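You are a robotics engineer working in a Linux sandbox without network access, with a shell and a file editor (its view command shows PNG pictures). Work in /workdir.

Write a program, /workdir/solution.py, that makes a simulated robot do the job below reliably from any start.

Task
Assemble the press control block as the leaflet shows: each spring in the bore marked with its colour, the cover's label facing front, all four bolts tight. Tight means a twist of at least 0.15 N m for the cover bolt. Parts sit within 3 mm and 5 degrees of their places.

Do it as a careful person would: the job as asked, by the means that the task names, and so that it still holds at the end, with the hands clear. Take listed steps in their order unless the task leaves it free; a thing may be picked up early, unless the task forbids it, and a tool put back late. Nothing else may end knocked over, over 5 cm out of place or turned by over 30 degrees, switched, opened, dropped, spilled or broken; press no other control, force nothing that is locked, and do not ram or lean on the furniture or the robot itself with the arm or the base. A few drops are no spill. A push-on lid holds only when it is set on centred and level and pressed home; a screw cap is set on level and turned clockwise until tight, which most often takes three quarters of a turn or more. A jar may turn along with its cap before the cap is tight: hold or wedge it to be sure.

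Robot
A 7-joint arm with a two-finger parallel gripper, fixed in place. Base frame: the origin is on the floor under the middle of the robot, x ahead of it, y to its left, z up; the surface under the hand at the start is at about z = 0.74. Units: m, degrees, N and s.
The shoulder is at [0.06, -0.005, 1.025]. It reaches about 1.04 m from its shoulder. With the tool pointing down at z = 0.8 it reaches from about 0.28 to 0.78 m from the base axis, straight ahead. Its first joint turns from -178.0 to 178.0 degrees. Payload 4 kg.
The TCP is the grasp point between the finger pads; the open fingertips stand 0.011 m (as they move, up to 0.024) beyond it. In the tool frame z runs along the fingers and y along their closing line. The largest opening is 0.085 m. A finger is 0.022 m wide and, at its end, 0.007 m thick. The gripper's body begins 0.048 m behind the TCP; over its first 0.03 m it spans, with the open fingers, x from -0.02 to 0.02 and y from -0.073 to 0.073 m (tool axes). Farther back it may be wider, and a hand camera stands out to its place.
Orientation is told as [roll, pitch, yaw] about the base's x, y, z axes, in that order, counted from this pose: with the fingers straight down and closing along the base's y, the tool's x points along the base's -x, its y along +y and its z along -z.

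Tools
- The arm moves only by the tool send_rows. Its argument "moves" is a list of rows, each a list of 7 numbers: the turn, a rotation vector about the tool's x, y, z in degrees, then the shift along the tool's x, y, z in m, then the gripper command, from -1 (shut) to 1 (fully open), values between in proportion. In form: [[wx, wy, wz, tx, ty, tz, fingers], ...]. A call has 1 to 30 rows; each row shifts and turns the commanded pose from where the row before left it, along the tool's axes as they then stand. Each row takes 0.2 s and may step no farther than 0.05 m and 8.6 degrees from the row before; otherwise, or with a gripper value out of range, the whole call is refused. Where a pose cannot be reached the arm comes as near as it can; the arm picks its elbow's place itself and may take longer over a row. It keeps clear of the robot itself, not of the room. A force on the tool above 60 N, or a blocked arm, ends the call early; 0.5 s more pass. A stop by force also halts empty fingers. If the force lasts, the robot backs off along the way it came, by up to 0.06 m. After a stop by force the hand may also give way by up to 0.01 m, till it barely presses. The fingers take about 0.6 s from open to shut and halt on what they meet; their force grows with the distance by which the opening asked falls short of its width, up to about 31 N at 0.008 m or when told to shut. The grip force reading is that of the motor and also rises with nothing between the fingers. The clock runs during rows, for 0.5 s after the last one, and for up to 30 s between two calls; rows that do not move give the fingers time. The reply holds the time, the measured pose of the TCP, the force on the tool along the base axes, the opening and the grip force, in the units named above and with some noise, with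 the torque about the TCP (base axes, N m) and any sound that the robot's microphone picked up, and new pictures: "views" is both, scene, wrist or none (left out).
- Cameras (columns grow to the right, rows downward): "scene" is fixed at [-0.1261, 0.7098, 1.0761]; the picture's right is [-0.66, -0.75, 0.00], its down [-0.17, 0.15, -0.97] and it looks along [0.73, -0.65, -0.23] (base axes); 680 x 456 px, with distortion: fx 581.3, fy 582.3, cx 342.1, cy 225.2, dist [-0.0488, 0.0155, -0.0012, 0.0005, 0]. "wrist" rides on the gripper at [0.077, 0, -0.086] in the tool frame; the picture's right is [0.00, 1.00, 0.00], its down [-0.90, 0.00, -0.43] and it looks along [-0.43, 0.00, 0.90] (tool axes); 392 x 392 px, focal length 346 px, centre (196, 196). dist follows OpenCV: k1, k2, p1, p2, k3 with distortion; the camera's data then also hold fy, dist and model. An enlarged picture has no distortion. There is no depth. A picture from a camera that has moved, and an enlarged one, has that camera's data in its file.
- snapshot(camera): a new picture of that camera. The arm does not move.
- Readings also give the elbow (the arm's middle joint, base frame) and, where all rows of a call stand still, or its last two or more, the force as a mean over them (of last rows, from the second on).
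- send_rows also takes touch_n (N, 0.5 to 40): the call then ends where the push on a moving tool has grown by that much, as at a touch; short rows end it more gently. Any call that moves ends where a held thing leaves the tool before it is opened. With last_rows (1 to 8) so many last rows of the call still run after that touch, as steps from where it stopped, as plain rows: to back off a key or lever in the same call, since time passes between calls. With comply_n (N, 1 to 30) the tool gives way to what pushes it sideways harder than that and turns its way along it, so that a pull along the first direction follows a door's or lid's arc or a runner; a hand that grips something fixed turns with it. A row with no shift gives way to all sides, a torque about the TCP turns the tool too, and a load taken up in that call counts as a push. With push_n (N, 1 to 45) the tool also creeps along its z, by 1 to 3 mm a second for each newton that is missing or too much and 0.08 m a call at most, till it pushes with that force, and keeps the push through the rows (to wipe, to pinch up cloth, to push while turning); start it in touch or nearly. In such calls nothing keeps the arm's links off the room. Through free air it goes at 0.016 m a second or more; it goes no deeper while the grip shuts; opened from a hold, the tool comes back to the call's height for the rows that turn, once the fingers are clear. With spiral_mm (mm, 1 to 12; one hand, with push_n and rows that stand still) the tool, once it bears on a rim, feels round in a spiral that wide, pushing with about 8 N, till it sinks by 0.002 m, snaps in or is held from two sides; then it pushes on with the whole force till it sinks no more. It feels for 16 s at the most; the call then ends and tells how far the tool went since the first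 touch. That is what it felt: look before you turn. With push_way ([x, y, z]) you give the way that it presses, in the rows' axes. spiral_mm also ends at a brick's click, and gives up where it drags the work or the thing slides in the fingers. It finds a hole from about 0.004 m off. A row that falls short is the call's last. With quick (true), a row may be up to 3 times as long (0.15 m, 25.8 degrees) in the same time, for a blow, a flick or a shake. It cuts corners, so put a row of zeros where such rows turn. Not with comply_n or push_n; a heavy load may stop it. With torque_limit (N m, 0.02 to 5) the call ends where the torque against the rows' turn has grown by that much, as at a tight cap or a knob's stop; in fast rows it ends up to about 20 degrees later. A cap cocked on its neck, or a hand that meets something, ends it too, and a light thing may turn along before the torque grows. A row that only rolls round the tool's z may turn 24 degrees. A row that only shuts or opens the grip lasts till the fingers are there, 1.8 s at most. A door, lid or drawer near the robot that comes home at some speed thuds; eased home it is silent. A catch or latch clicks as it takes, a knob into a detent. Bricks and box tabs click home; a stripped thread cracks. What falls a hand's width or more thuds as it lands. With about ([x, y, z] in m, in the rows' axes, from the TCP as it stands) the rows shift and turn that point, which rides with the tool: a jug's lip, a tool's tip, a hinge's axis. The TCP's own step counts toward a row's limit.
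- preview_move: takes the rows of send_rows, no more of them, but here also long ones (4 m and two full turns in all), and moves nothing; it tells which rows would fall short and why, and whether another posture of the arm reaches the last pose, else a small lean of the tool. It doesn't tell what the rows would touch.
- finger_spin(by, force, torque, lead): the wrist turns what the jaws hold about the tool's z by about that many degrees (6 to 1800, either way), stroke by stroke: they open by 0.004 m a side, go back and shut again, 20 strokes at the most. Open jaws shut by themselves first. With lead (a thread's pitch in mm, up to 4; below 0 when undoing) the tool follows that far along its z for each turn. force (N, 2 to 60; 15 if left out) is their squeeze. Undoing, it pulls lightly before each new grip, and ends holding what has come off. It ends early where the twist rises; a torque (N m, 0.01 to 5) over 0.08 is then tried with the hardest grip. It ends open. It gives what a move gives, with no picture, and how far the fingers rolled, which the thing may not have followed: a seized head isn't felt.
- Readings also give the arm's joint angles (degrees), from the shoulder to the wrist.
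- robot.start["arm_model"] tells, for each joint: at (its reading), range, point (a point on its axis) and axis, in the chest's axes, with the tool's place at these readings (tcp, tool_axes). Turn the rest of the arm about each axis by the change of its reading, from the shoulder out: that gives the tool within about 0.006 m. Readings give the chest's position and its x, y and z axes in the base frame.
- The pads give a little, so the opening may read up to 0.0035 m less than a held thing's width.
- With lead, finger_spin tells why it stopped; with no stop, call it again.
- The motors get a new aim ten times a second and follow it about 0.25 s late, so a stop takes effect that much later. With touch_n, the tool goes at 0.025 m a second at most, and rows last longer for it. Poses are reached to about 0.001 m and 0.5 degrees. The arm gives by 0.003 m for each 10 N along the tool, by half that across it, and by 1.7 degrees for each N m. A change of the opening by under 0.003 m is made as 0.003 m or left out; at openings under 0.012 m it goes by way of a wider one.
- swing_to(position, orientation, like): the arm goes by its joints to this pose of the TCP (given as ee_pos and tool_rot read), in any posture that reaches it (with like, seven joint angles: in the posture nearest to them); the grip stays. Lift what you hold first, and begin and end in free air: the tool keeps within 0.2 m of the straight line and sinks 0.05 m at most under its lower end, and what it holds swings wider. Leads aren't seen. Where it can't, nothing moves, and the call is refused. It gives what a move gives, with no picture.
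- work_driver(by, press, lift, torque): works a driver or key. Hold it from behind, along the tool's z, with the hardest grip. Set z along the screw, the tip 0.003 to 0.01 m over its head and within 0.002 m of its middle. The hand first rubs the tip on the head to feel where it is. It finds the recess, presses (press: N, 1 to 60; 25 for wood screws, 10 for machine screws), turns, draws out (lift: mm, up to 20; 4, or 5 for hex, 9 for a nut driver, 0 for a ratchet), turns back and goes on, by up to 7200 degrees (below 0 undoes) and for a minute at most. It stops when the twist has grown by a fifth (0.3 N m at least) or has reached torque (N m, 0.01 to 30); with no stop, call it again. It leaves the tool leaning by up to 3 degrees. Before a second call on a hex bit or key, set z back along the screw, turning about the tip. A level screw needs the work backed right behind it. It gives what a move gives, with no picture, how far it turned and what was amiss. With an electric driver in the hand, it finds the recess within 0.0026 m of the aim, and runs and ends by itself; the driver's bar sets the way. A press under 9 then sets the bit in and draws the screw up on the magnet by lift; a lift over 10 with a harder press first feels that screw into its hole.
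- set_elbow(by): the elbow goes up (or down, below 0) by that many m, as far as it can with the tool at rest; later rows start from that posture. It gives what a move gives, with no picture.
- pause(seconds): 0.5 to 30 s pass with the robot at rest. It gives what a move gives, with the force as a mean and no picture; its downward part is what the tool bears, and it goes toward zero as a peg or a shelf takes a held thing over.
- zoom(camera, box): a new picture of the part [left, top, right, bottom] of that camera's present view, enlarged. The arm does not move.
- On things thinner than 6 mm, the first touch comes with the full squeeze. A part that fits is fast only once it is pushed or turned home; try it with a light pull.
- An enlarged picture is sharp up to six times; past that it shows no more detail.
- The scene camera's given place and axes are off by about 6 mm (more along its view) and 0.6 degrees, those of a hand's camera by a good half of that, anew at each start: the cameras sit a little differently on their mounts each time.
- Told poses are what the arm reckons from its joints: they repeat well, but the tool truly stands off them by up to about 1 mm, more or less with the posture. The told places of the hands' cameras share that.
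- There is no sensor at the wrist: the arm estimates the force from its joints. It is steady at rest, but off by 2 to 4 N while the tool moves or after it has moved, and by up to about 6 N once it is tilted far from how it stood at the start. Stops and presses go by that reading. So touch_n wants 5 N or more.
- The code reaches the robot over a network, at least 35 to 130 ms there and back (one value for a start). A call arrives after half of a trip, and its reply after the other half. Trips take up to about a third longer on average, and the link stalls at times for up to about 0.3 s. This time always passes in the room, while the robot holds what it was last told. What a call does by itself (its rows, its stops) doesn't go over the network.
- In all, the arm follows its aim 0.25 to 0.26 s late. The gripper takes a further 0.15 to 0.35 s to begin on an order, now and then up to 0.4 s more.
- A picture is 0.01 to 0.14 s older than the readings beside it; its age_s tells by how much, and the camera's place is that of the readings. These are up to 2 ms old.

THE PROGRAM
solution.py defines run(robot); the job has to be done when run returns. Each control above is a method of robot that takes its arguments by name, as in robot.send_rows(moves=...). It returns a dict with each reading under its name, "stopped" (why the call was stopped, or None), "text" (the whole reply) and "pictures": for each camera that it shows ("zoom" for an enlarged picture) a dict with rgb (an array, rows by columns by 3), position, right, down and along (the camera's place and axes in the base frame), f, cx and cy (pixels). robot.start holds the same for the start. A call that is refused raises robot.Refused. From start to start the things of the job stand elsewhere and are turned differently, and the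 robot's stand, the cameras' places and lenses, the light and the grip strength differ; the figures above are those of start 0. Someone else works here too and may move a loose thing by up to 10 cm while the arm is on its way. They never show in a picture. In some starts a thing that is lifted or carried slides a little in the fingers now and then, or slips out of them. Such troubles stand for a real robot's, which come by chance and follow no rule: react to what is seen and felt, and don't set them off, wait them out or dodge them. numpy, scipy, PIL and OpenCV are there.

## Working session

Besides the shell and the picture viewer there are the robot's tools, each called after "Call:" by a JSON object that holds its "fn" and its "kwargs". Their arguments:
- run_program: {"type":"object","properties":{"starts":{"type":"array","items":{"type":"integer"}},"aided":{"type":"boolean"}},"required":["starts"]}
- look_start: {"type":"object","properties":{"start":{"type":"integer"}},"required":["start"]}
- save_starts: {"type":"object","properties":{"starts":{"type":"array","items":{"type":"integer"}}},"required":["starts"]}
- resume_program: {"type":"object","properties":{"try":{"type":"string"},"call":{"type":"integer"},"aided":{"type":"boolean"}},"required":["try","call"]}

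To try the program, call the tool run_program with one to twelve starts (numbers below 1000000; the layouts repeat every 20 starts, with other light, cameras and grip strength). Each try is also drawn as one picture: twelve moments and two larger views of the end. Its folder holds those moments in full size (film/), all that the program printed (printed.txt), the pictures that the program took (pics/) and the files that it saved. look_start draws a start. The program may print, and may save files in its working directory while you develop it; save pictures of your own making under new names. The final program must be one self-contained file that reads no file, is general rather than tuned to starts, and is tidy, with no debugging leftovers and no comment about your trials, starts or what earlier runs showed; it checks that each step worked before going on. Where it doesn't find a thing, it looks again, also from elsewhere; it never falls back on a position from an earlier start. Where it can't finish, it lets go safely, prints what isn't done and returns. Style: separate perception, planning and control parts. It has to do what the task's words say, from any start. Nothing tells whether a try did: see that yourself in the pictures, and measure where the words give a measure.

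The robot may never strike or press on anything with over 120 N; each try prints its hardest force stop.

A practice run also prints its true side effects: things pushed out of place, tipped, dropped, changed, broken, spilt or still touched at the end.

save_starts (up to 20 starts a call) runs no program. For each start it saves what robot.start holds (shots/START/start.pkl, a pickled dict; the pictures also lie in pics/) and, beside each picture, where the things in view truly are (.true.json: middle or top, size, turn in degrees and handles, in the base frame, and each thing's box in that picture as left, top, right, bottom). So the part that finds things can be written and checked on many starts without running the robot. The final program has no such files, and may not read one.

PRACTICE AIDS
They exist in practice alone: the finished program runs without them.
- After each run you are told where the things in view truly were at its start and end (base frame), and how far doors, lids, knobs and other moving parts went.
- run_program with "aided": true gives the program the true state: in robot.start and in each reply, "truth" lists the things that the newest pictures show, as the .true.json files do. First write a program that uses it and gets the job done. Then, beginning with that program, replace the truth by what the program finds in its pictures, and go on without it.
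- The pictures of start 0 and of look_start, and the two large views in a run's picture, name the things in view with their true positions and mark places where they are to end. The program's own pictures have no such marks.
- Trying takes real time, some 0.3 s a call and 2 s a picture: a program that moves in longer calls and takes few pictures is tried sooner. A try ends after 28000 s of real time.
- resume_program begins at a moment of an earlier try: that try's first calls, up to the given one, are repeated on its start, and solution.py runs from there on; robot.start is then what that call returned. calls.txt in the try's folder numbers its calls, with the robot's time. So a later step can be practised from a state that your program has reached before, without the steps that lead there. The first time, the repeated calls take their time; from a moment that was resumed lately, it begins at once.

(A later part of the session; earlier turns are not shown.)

View /workdir/dev/sheet0.png

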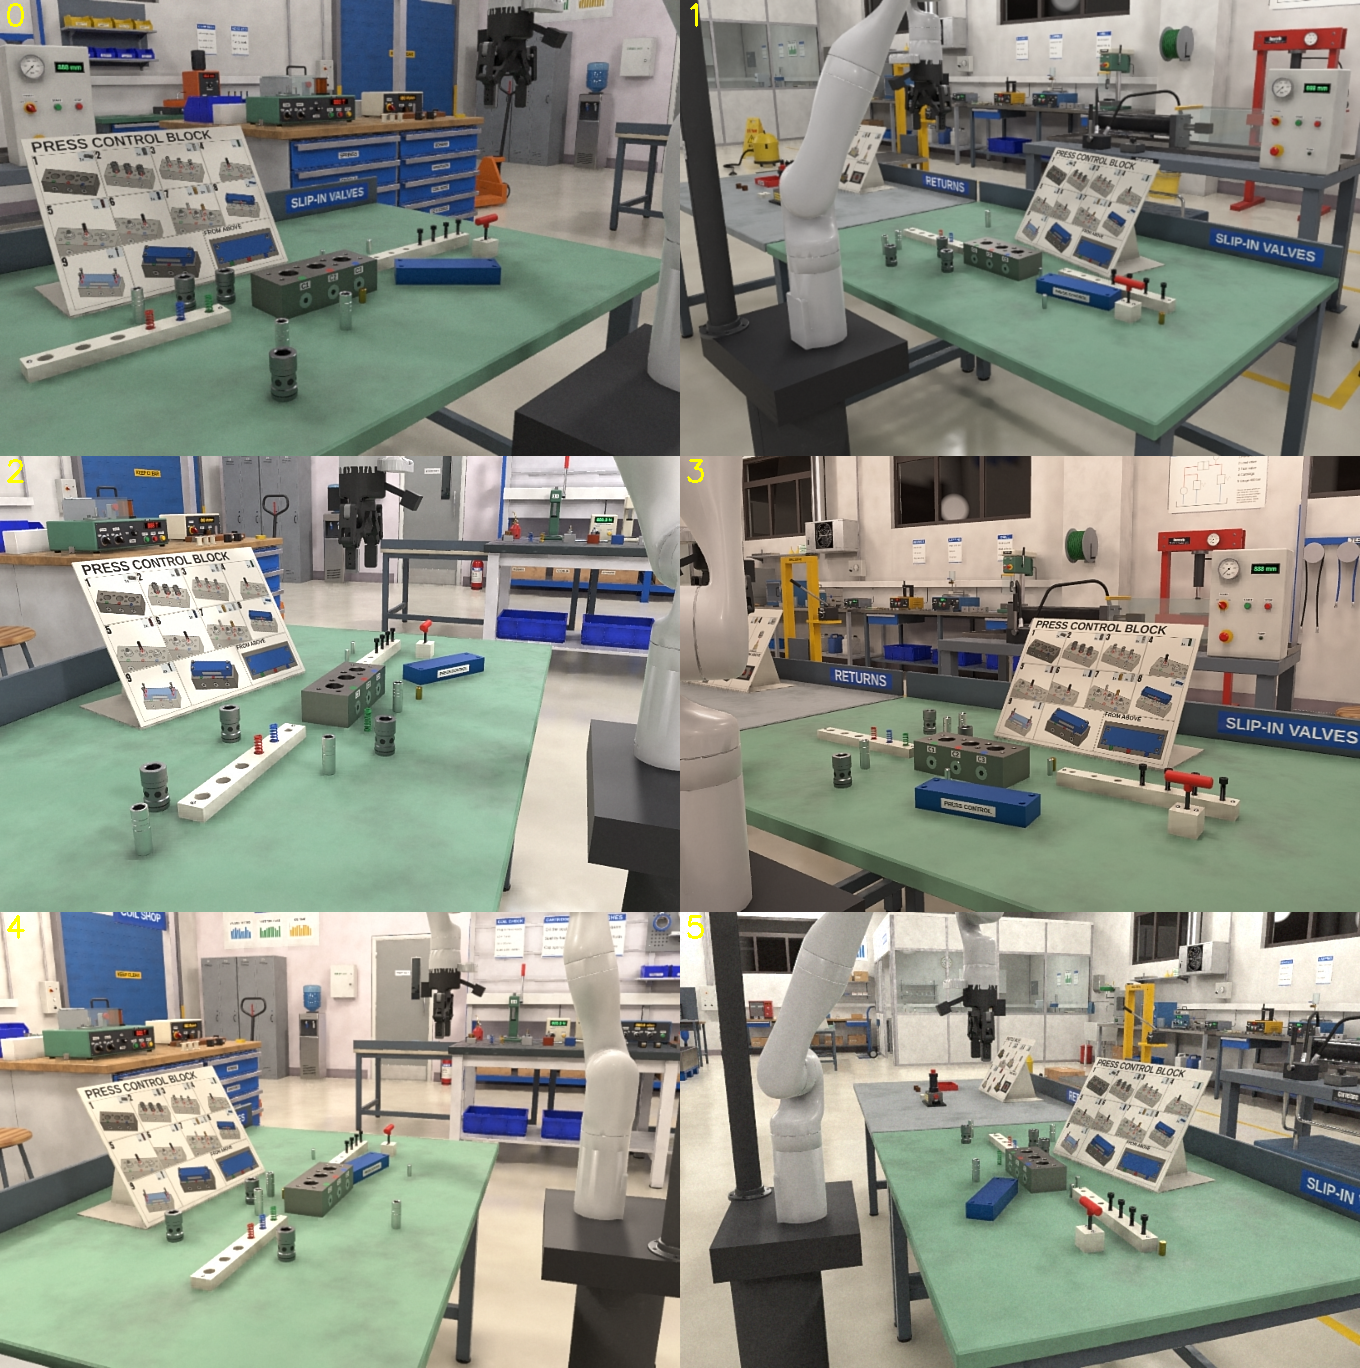

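View /workdir/dev/sheetw.png

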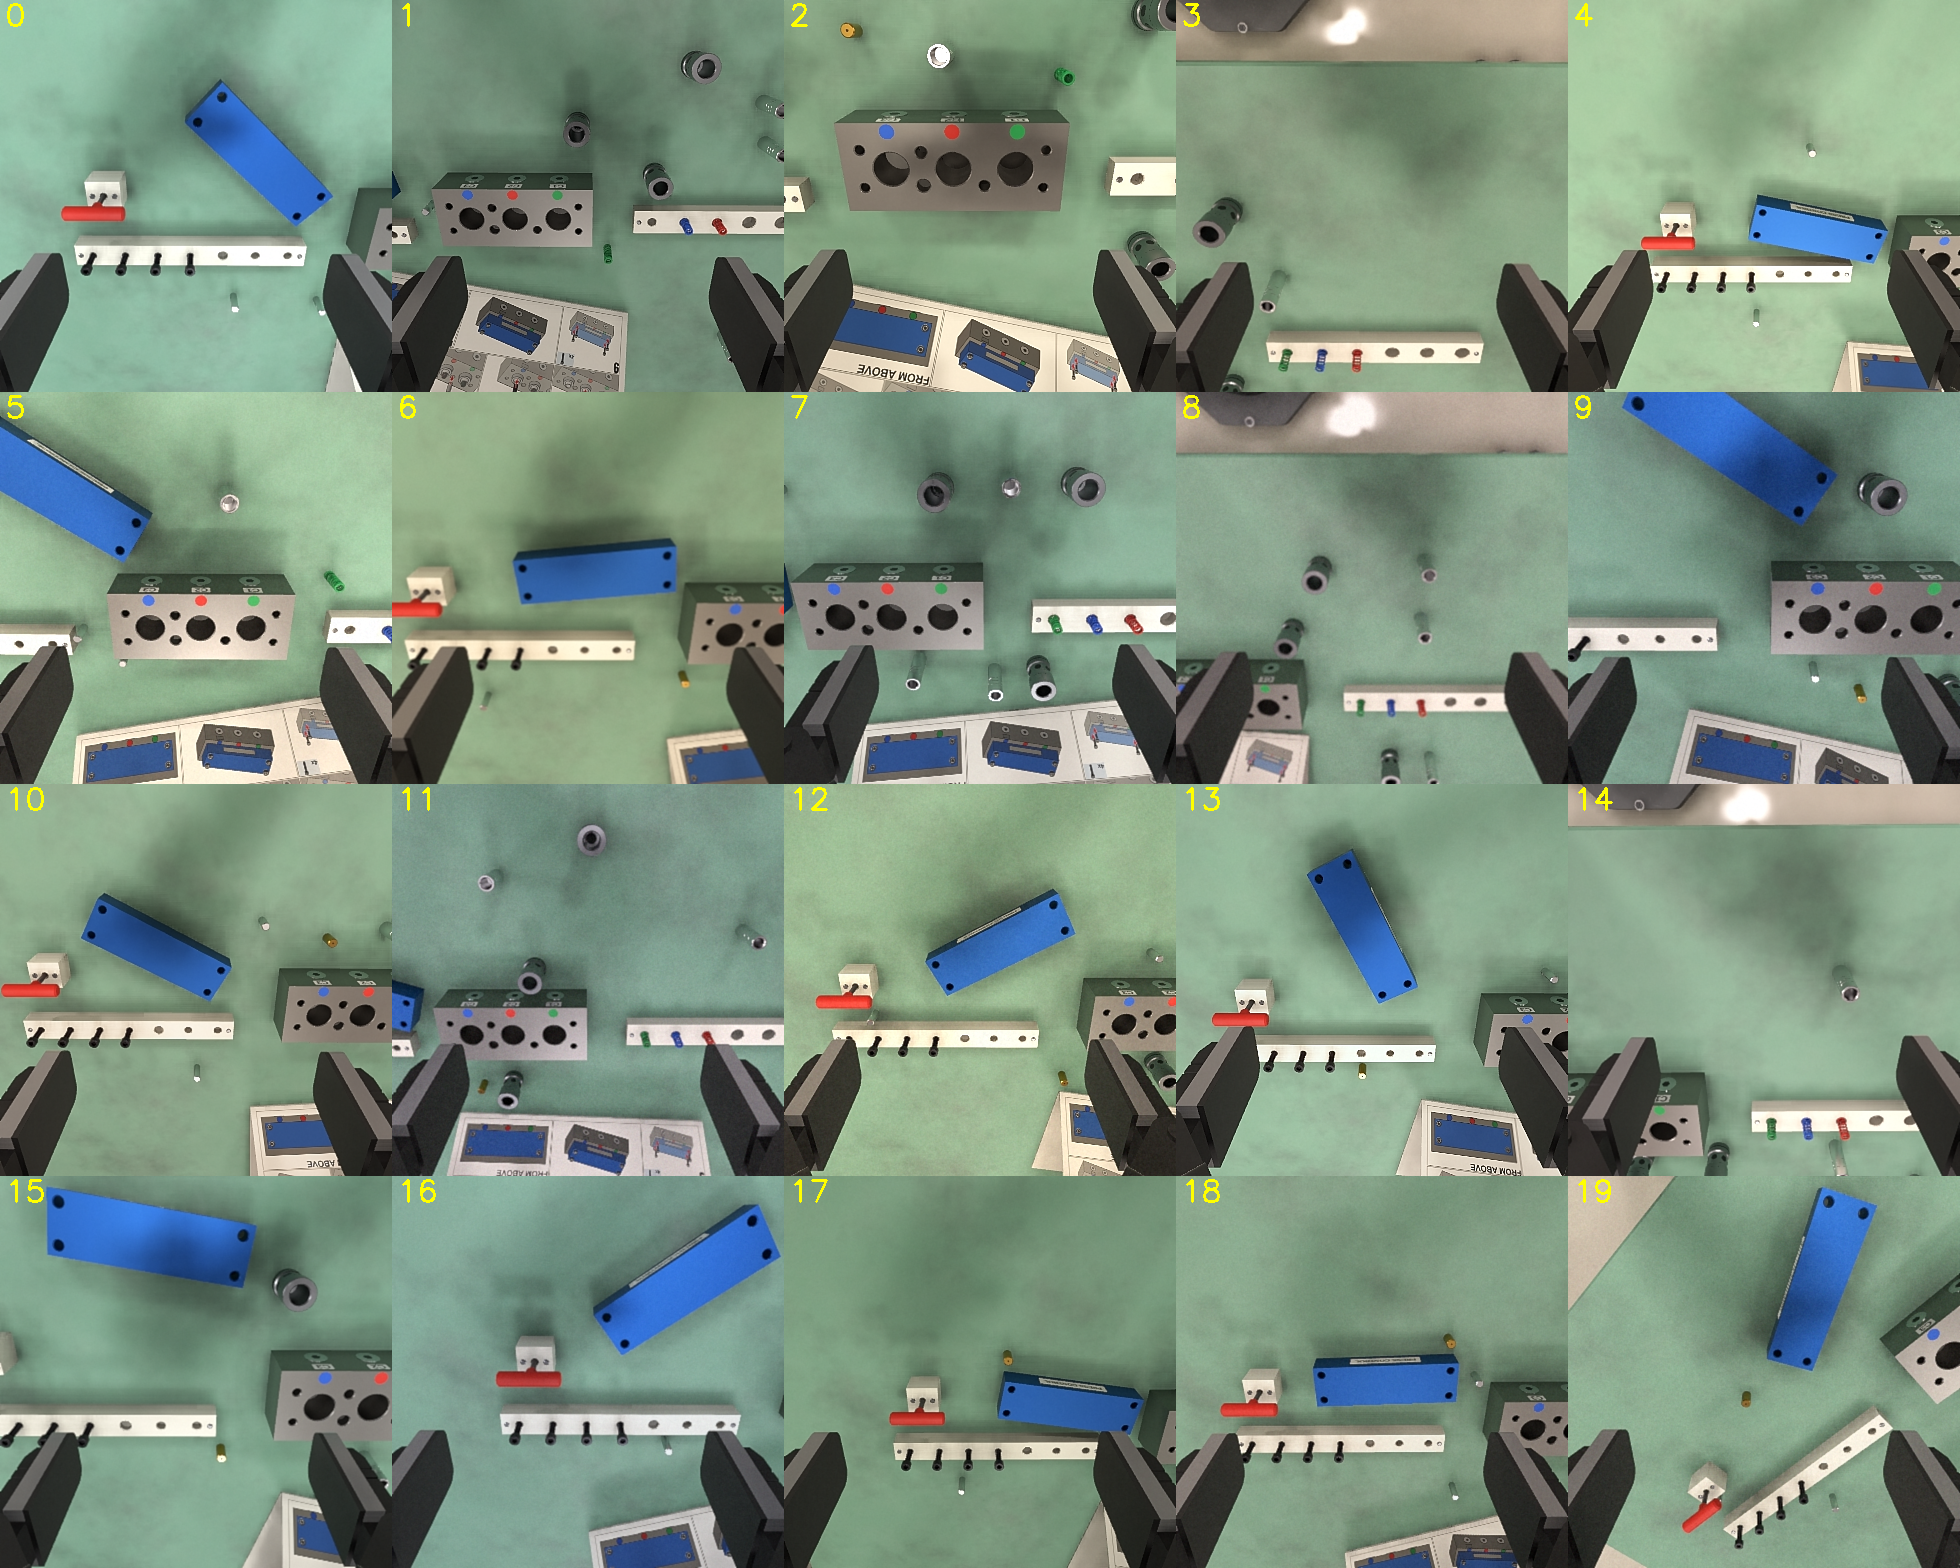

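```bash
cd /workdir; cat > solution.py <<'E'
import numpy as np, time
def run(robot):
    print(robot.start.keys())
    print(robot.start.get('truth'))
    print([a for a in dir(robot) if not a.startswith('_')])
    r=robot.swing_to(position=[0.62,0.14,0.98],orientation=[0,-25,0]); print(r['text'])
    r=robot.snapshot(camera='wrist'); print(r['text']); print(r.keys())
    for box in ([0,0,196,196],[196,0,392,196],[0,196,196,392],[196,196,392,392]):
        r=robot.zoom(camera='wrist',box=box); print(r['text'])
        print({k:(v if k!='rgb' else v.shape) for k,v in r['pictures']['zoom'].items()})
    for box in ([20,120,160,220],[140,120,280,220],[20,210,160,320],[140,200,290,300]):
        r=robot.zoom(camera='scene',box=box); print(r['text'])
        print({k:(v if k!='rgb' else v.shape) for k,v in r['pictures']['zoom'].items()})
E
```

```text
(no output)
```

Call:
{"fn": "run_program", "kwargs": {"starts": [0], "aided": true}}

```text
start 0: the program ran to its end; ended at 4 s after 10 calls; force stops 0; side effects: none; picture: runs/003_start0/film.png
truly, at the start (base frame, m): valve cage middle [0.666, 0.271, 0.767], turned -66.0 degrees; hollow poppet middle [0.434, 0.325, 0.767], turned -10.0 degrees; green poppet spring middle [0.605, 0.335, 0.766], turned -90.0 degrees; valve cage middle [0.682, 0.334, 0.767], turned 115.0 degrees; hollow poppet middle [0.68, 0.412, 0.767], turned -100.0 degrees; red poppet spring middle [0.605, 0.427, 0.766], turned -90.0 degrees; valve cage middle [0.359, 0.377, 0.767], turned 57.0 degrees; hollow poppet middle [0.453, 0.199, 0.767], turned -92.0 degrees; blue poppet spring middle [0.605, 0.381, 0.766], turned -90.0 degrees; dowel pin middle [0.717, 0.024, 0.755], turned -172.0 degrees; dowel pin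 middle [0.711, -0.098, 0.755], turned -154.0 degrees; brass orifice middle [0.513, 0.109, 0.752], turned 154.0 degrees; blue control cover middle [0.492, -0.079, 0.756], turned 47.0 degrees; cover bolt middle [0.625, -0.16, 0.771], turned -90.0 degrees; cover bolt middle [0.625, -0.202, 0.771], turned -90.0 degrees; cover bolt middle [0.625, -0.244, 0.771], turned -90.0 degrees
truly, at the end (base frame, m): valve cage middle [0.666, 0.271, 0.767], turned -66.0 degrees; hollow poppet middle [0.434, 0.325, 0.767], turned -10.0 degrees; green poppet spring middle [0.605, 0.335, 0.766], turned -90.0 degrees; valve cage middle [0.682, 0.334, 0.767], turned 115.0 degrees; hollow poppet middle [0.68, 0.412, 0.767], turned -100.0 degrees; red poppet spring middle [0.605, 0.427, 0.766], turned -90.0 degrees; valve cage middle [0.359, 0.377, 0.767], turned 57.0 degrees; hollow poppet middle [0.453, 0.199, 0.767], turned -92.0 degrees; blue poppet spring middle [0.605, 0.381, 0.766], turned -90.0 degrees; dowel pin middle [0.717, 0.024, 0.755], turned -172.0 degrees; dowel pin middle [0.711, -0.098, 0.755], turned -154.0 degrees; brass orifice middle [0.513, 0.109, 0.752], turned 154.0 degrees; blue control cover middle [0.492, -0.079, 0.756], turned 47.0 degrees; cover bolt middle [0.625, -0.16, 0.771], turned -90.0 degrees; cover bolt middle [0.625, -0.202, 0.771], turned -90.0 degrees; cover bolt middle [0.625, -0.244, 0.771], turned -90.0 degrees
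0, 1.0]]
taken
dict_keys(['stopped', 'text', 'taken', 'truth', 'pictures'])
2.00 times; it has an f, cx and cy of its own
{'position': array([0.5146, 0.14  , 1.0261]), 'right': array([3.1e-03, 1.0e+00, 2.0e-04]), 'down': array([ 0.639 , -0.0021,  0.7692]), 'along': array([ 0.7692, -0.0023, -0.639 ]), 'f': 691.1, 'cx': 392.0, 'cy': 392.0, 'age_s': 0.04, 'rgb': (392, 392, 3)}
2.00 times; it has an f, cx and cy of its own
{'position': array([0.5146, 0.1399, 1.0261]), 'right': array([3.1e-03, 1.0e+00, 3.0e-04]), 'down': array([ 0.639 , -0.0022,  0.7692]), 'along': array([ 0.7692, -0.0023, -0.639 ]), 'f': 691.1, 'cx': 0.0, 'cy': 392.0, 'age_s': 0.023, 'rgb': (392, 392, 3)}
2.00 times; it has an f, cx and cy of its own
{'position': array([0.5146, 0.1399, 1.0261]), 'right': array([3.1e-03, 1.0e+00, 4.0e-04]), 'down': array([ 0.639 , -0.0023,  0.7692]), 'along': array([ 0.7692, -0.0022, -0.639 ]), 'f': 691.1, 'cx': 392.0, 'cy': 0.0, 'age_s': 0.016, 'rgb': (392, 392, 3)}
2.00 times; it has an f, cx and cy of its own
{'position': array([0.5146, 0.1399, 1.0261]), 'right': array([3.2e-03, 1.0e+00, 6.0e-04]), 'down': array([ 0.639 , -0.0024,  0.7692]), 'along': array([ 0.7692, -0.0021, -0.639 ]), 'f': 691.1, 'cx': 0.0, 'cy': 0.0, 'age_s': 0.042, 'rgb': (392, 392, 3)}
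4.49 times; it has an f, cx and cy of its own
{'position': array([-0.1261,  0.7098,  1.0761]), 'right': array([-0.6621, -0.7494,  0.    ]), 'down': array([-0.1692,  0.1495, -0.9742]), 'along': array([ 0.7301, -0.645 , -0.2257]), 'f': 2612.0, 'cx': 1486.3, 'cy': 477.9, 'age_s': 0.096, 'rgb': (455, 680, 3)}
4.53 times; it has an f, cx and cy of its own
{'position': array([-0.1261,  0.7098,  1.0761]), 'right': array([-0.6621, -0.7494,  0.    ]), 'down': array([-0.1692,  0.1495, -0.9742]), 'along': array([ 0.7301, -0.645 , -0.2257]), 'f': 2633.7, 'cx': 941.9, 'cy': 478.5, 'age_s': 0.099, 'rgb': (455, 680, 3)}
4.08 times; it has an f, cx and cy of its own
{'position': array([-0.1261,  0.7098,  1.0761]), 'right': array([-0.6621, -0.7494,  0.    ]), 'down': array([-0.1692,  0.1495, -0.9742]), 'along': array([ 0.7301, -0.645 , -0.2257]), 'f': 2371.5, 'cx': 1381.1, 'cy': 62.0, 'age_s': 0.102, 'rgb': (455, 680, 3)}
4.49 times; it has an f, cx and cy of its own
{'position': array([-0.1261,  0.7098,  1.0761]), 'right': array([-0.6621, -0.7494,  0.    ]), 'down': array([-0.1692,  0.1495, -0.9742]), 'along': array([ 0.7301, -0.645 , -0.2257]), 'f': 2610.5, 'cx': 914.1, 'cy': 115.2, 'age_s': 0.095, 'rgb': (455, 680, 3)}
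```

```bash
cd /workdir; ls -R runs/003_start0 | head -60; head -c 5000 runs/003_start0/printed.txt; cat runs/003_start0/calls.txt
```

```text
runs/003_start0:
calls.txt
film
film.png
pics
printed.txt
solution.py

runs/003_start0/film:
00_0s.png
01_0s.png
02_0s.png
03_0s.png
04_0s.png
05_0s.png
06_4s.png
07_4s.png
08_4s.png
09_4s.png
10_4s.png
11_4s.png

runs/003_start0/pics:
000_scene.json
000_scene.png
000_wrist.json
000_wrist.png
002_wrist.json
002_wrist.png
003_zoom.json
003_zoom.png
004_zoom.json
004_zoom.png
005_zoom.json
005_zoom.png
006_zoom.json
006_zoom.png
007_zoom.json
007_zoom.png
008_zoom.json
008_zoom.png
009_zoom.json
009_zoom.png
010_zoom.json
010_zoom.png
dict_keys(['stopped', 'text', 'time', 'ee_pos', 'tool_rot', 'ft_force', 'wrist_torque', 'grip_width', 'gripper_force', 'joint angles', 'elbow', 'chest position', 'chest axes', 'truth', 'pictures', 'arm_model'])
[{'name': 'valve cage', 'centre': [0.666, 0.271, 0.767], 'size': [0.031, 0.031, 0.054], 'yaw': -66.0, 'tilt': 0, 'foot_top_z': [0.74, 0.794]}, {'name': 'hollow poppet', 'centre': [0.434, 0.325, 0.767], 'size': [0.018, 0.018, 0.054], 'yaw': -10.0, 'tilt': 0, 'foot_top_z': [0.74, 0.794]}, {'name': 'green poppet spring', 'centre': [0.605, 0.335, 0.766], 'size': [0.012, 0.012, 0.038], 'yaw': -90.0, 'tilt': 0, 'foot_top_z': [0.747, 0.785]}, {'name': 'valve cage', 'centre': [0.682, 0.334, 0.767], 'size': [0.031, 0.031, 0.054], 'yaw': 115.0, 'tilt': 0, 'foot_top_z': [0.74, 0.794]}, {'name': 'hollow poppet', 'centre': [0.68, 0.412, 0.767], 'size': [0.018, 0.018, 0.054], 'yaw': -100.0, 'tilt': 0, 'foot_top_z': [0.74, 0.794]}, {'name': 'red poppet spring', 'centre': [0.605, 0.427, 0.766], 'size': [0.012, 0.012, 0.038], 'yaw': -90.0, 'tilt': 0, 'foot_top_z': [0.747, 0.785]}, {'name': 'valve cage', 'centre':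 [0.359, 0.377, 0.767], 'size': [0.031, 0.031, 0.054], 'yaw': 57.0, 'tilt': 0, 'foot_top_z': [0.74, 0.794]}, {'name': 'hollow poppet', 'centre': [0.453, 0.199, 0.767], 'size': [0.018, 0.018, 0.054], 'yaw': -92.0, 'tilt': 0, 'foot_top_z': [0.74, 0.794]}, {'name': 'blue poppet spring', 'centre': [0.605, 0.381, 0.766], 'size': [0.012, 0.012, 0.038], 'yaw': -90.0, 'tilt': 0, 'foot_top_z': [0.747, 0.785]}, {'name': 'dowel pin', 'centre': [0.717, 0.024, 0.755], 'size': [0.01, 0.01, 0.03], 'yaw': -172.0, 'tilt': 0, 'foot_top_z': [0.74, 0.77]}, {'name': 'dowel pin', 'centre': [0.711, -0.098, 0.755], 'size': [0.01, 0.01, 0.03], 'yaw': -154.0, 'tilt': 0, 'foot_top_z': [0.74, 0.77]}, {'name': 'brass orifice', 'centre': [0.513, 0.109, 0.752], 'size': [0.012, 0.012, 0.024], 'yaw': 154.0, 'tilt': 0, 'foot_top_z': [0.74, 0.764]}, {'name': 'blue control cover', 'centre': [0.492, -0.079, 0.756], 'size': [0.184, 0.056, 0.032], 'yaw': 47.0, 'tilt': 0, 'foot_top_z': [0.74, 0.772]}, {'name': 'cover bolt', 'centre': [0.625, -0.16, 0.771], 'size': [0.013, 0.013, 0.053], 'yaw': -90.0, 'tilt': 0, 'foot_top_z': [0.745, 0.798]}, {'name': 'cover bolt', 'centre': [0.625, -0.202, 0.771], 'size': [0.013, 0.013, 0.053], 'yaw': -90.0, 'tilt': 0, 'foot_top_z': [0.745, 0.798]}, {'name': 'cover bolt', 'centre': [0.625, -0.244, 0.771], 'size': [0.013, 0.013, 0.053], 'yaw': -90.0, 'tilt': 0, 'foot_top_z': [0.745, 0.798]}]
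['Refused', 'start']
time: 3.9
ee_pos: [0.6202, 0.1401, 0.9803]
tool_rot: [0.0, -24.8, -0.2]
ft_force: [-0.6, 0.2, -1.5]
wrist_torque: [-0.23, -0.15, -0.05]
grip_width: 0.0852
gripper_force: 0.0
joint angles: [63.9, 55.9, 95.8, 95.0, -69.6, 71.4, -144.6]
elbow: [0.2259, 0.311, 1.2548]
chest position: [-0.0, -0.0002, 1.0249]
chest axes: [[1.0, 0.0, 0.0], [0.0, 1.0, 0.0], [0.0, 0.0, 1.0]]
taken
dict_keys(['stopped', 'text', 'taken', 'truth', 'pictures'])
2.00 times; it has an f, cx and cy of its own
{'position': array([0.5146, 0.14  , 1.0261]), 'right': array([3.1e-03, 1.0e+00, 2.0e-04]), 'down': array([ 0.639 , -0.0021,  0.7692]), 'along': array([ 0.7692, -0.0023, -0.639 ]), 'f': 691.1, 'cx': 392.0, 'cy': 392.0, 'age_s': 0.04, 'rgb': (392, 392, 3)}
2.00 times; it has an f, cx and cy of its own
{'position': array([0.5146, 0.1399, 1.0261]), 'right': array([3.1e-03, 1.0e+00, 3.0e-04]), 'down': array([ 0.639 , -0.0022,  0.7692]), 'along': array([ 0.7692, -0.0023, -0.639 ]), 'f': 691.1, 'cx': 0.0, 'cy': 392.0, 'age_s': 0.023, 'rgb': (392, 392, 3)}
2.00 times; it has an f, cx and cy of its own
{'position': array([0.5146, 0.1399, 1.0261]), 'right': array([3.1e-03, 1.0e+00, 4.0e-04]), 'down': array([ 0.639 , -0.0023,  0.7692]), 'along': array([ 0.7692, -0.0022, -0.639 ]), 'f': 691.1, 'cx': 392.0, 'cy': 0.0, 'age_s': 0.016, 'rgb': (392, 392, 3)}
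2.00 times; it has an f, cx and cy of its own
{'position': array([0.5146, 0.1399, 1.0261]), 'right': array([3.2e-03, 1.0e+00, 6.0e-04]), 'down': array([ 0.639 , -0.0024,  0.7692]), 'along': array([ 0.7692, -0.0021, -0.639 ]), 'f': 691.1, 'cx': 0.0, 'cy': 0.0, 'age_s': 0.042, 'rgb': (392, 392, 3)}
4.49 times; it has an f, cx and cy of its own
{'position': array([-0.1261,  0.7098,  1.0761]), 'right': array([-0.6621, -0.7494,  0.    ]), 'down': array([-0.1692,  0.1495, -0.9742]), 'along': array([ 0.7301, -0.645 , -0.2257]), 'f': 2612.0, 'cx': 1486.3, 'cy': 477.9, 'age_s': 0.096, 'rgb': (455, 680, 3)}
4.53 times; it has an f, cx and cy of its own
{'position': array([-0.1261,  0.7098,  1.0761]), 'right': array([-0.6621, -0.7494,  0.    ]), 'down': array([-0.1692,  0.1495, -0.9742]), 'along': array([ 0.7301, -0.645 , -0.2257]), 'f': 2633.7, 'cx': 941.9, 'cy': 478.5, 'age_s': 0.099, 'rgb': (455, 680, 3)}
4.08 times; it has an f, cx and cy of its own
{'position': array([-0.1261,  0.7098,  1.0761]), 'right': array([-0.6621, -0.7494,  0.    ]), 'down': array([-0.1692,  0.1495, -0.9742]), 'along': array([ 0.1 3.9 s swing_to
2 4.0 s snapshot
3 4.0 s zoom
4 4.1 s zoom
5 4.2 s zoom
6 4.2 s zoom
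7 4.3 s zoom
8 4.3 s zoom
9 4.4 s zoom
10 4.5 s zoom
```

View /workdir/runs/003_start0/film.png

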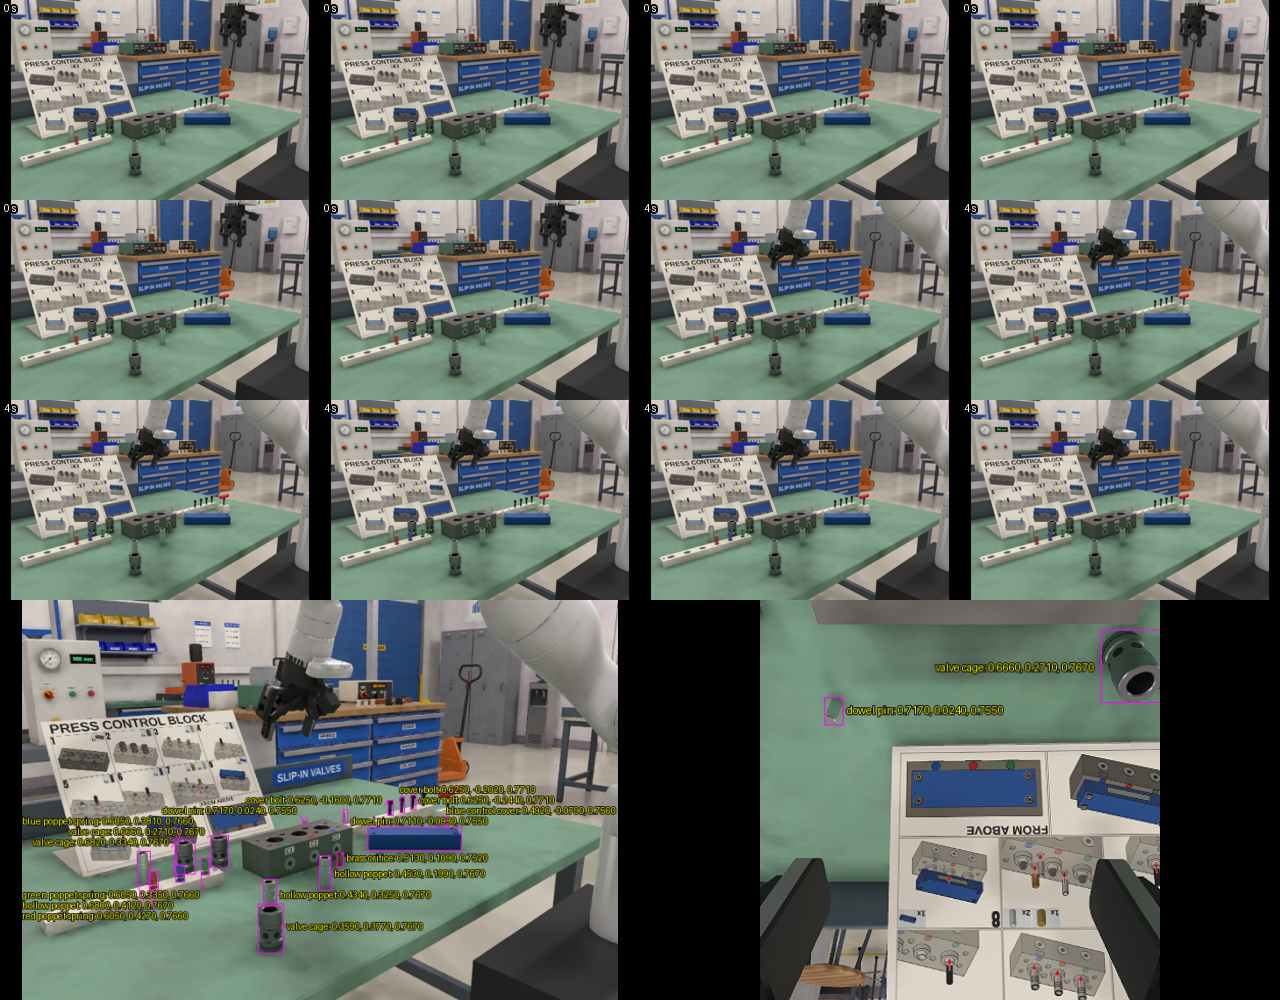

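```bash
cd /workdir; cat > solution.py <<'E'
import numpy as np, time, cv2
def mosaic(robot,name,box=(0,0,392,392),n=4):
    l,t,r,b=box; w=(r-l)/n; h=(b-t)/n
    rows=[]
    for i in range(n):
        rows.append(np.hstack([robot.zoom(camera='wrist',box=[l+j*w,t+i*h,l+(j+1)*w,t+(i+1)*h])['pictures']['zoom']['rgb'] for j in range(n)]))
    cv2.imwrite(name,np.vstack(rows)[::-1,::-1,::-1])
def run(robot):
    r=robot.swing_to(position=[0.64,0.21,1.03],orientation=[0,-35,0]); print(r['text'])
    r=robot.snapshot(camera='wrist')
    mosaic(robot,'leaf_a.png')
    r=robot.swing_to(position=[0.66,0.21,1.08],orientation=[0,-50,0]); print(r['text'])
    r=robot.snapshot(camera='wrist')
    mosaic(robot,'leaf_b.png')
E
```

```text
(no output)
```

Call:
{"fn": "run_program", "kwargs": {"starts": [0], "aided": true}}

```text
start 0: the program ran to its end; ended at 18 s after 36 calls; force stops 0; side effects: none; picture: runs/004_start0/film.png
truly, at the start (base frame, m): valve cage middle [0.666, 0.271, 0.767], turned -66.0 degrees; hollow poppet middle [0.434, 0.325, 0.767], turned -10.0 degrees; green poppet spring middle [0.605, 0.335, 0.766], turned -90.0 degrees; valve cage middle [0.682, 0.334, 0.767], turned 115.0 degrees; hollow poppet middle [0.68, 0.412, 0.767], turned -100.0 degrees; red poppet spring middle [0.605, 0.427, 0.766], turned -90.0 degrees; valve cage middle [0.359, 0.377, 0.767], turned 57.0 degrees; hollow poppet middle [0.453, 0.199, 0.767], turned -92.0 degrees; blue poppet spring middle [0.605, 0.381, 0.766], turned -90.0 degrees; dowel pin middle [0.717, 0.024, 0.755], turned -172.0 degrees; dowel pin middle [0.711, -0.098, 0.755], turned -154.0 degrees; brass orifice middle [0.513, 0.109, 0.752], turned 154.0 degrees; blue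 control cover middle [0.492, -0.079, 0.756], turned 47.0 degrees; cover bolt middle [0.625, -0.16, 0.771], turned -90.0 degrees; cover bolt middle [0.625, -0.202, 0.771], turned -90.0 degrees; cover bolt middle [0.625, -0.244, 0.771], turned -90.0 degrees
truly, at the end (base frame, m): valve cage middle [0.666, 0.271, 0.767], turned -66.0 degrees; hollow poppet middle [0.434, 0.325, 0.767], turned -10.0 degrees; green poppet spring middle [0.605, 0.335, 0.766], turned -90.0 degrees; valve cage middle [0.682, 0.334, 0.767], turned 115.0 degrees; hollow poppet middle [0.68, 0.412, 0.767], turned -100.0 degrees; red poppet spring middle [0.605, 0.427, 0.766], turned -90.0 degrees; valve cage middle [0.359, 0.377, 0.767], turned 57.0 degrees; hollow poppet middle [0.453, 0.199, 0.767], turned -92.0 degrees; blue poppet spring middle [0.605, 0.381, 0.766], turned -90.0 degrees; dowel pin middle [0.717, 0.024, 0.755], turned -172.0 degrees; dowel pin middle [0.711, -0.098, 0.755], turned -154.0 degrees; brass orifice middle [0.513, 0.109, 0.752], turned 154.0 degrees; blue control cover middle [0.492, -0.079, 0.756], turned 47.0 degrees; cover bolt middle [0.625, -0.16, 0.771], turned -90.0 degrees; cover bolt middle [0.625, -0.202, 0.771], turned -90.0 degrees; cover bolt middle [0.625, -0.244, 0.771], turned -90.0 degrees
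time: 14.2
ee_pos: [0.6402, 0.2103, 1.0302]
tool_rot: [0.1, -35.0, 0.0]
ft_force: [0.2, 1.3, -0.4]
wrist_torque: [-0.42, -0.08, -0.06]
grip_width: 0.0852
gripper_force: 0.0
joint angles: [2.9, 28.1, -37.4, 89.5, 50.8, 46.5, 118.1]
elbow: [0.2549, 0.003, 1.3978]
chest position: [-0.0, -0.0002, 1.0249]
chest axes: [[1.0, 0.0, 0.0], [0.0, 1.0, 0.0], [0.0, 0.0, 1.0]]
time: 17.0
ee_pos: [0.6602, 0.2102, 1.0803]
tool_rot: [0.4, -50.0, -0.5]
ft_force: [-1.2, 2.2, -0.4]
wrist_torque: [-0.42, -0.19, -0.29]
grip_width: 0.0852
gripper_force: 0.1
joint angles: [16.4, 20.6, -18.5, 97.1, 63.9, 33.4, 102.0]
elbow: [0.202, 0.036, 1.4191]
chest position: [-0.0, -0.0002, 1.0249]
chest axes: [[1.0, 0.0, 0.0], [0.0, 1.0, 0.0], [0.0, 0.0, 1.0]]
```

```bash
cd /workdir; ls runs/004_start0; cat runs/004_start0/calls.txt | head -3
```

```text
calls.txt
film
film.png
leaf_a.png
leaf_b.png
pics
printed.txt
solution.py
1 14.2 s swing_to
2 14.3 s snapshot
3 14.3 s zoom
```

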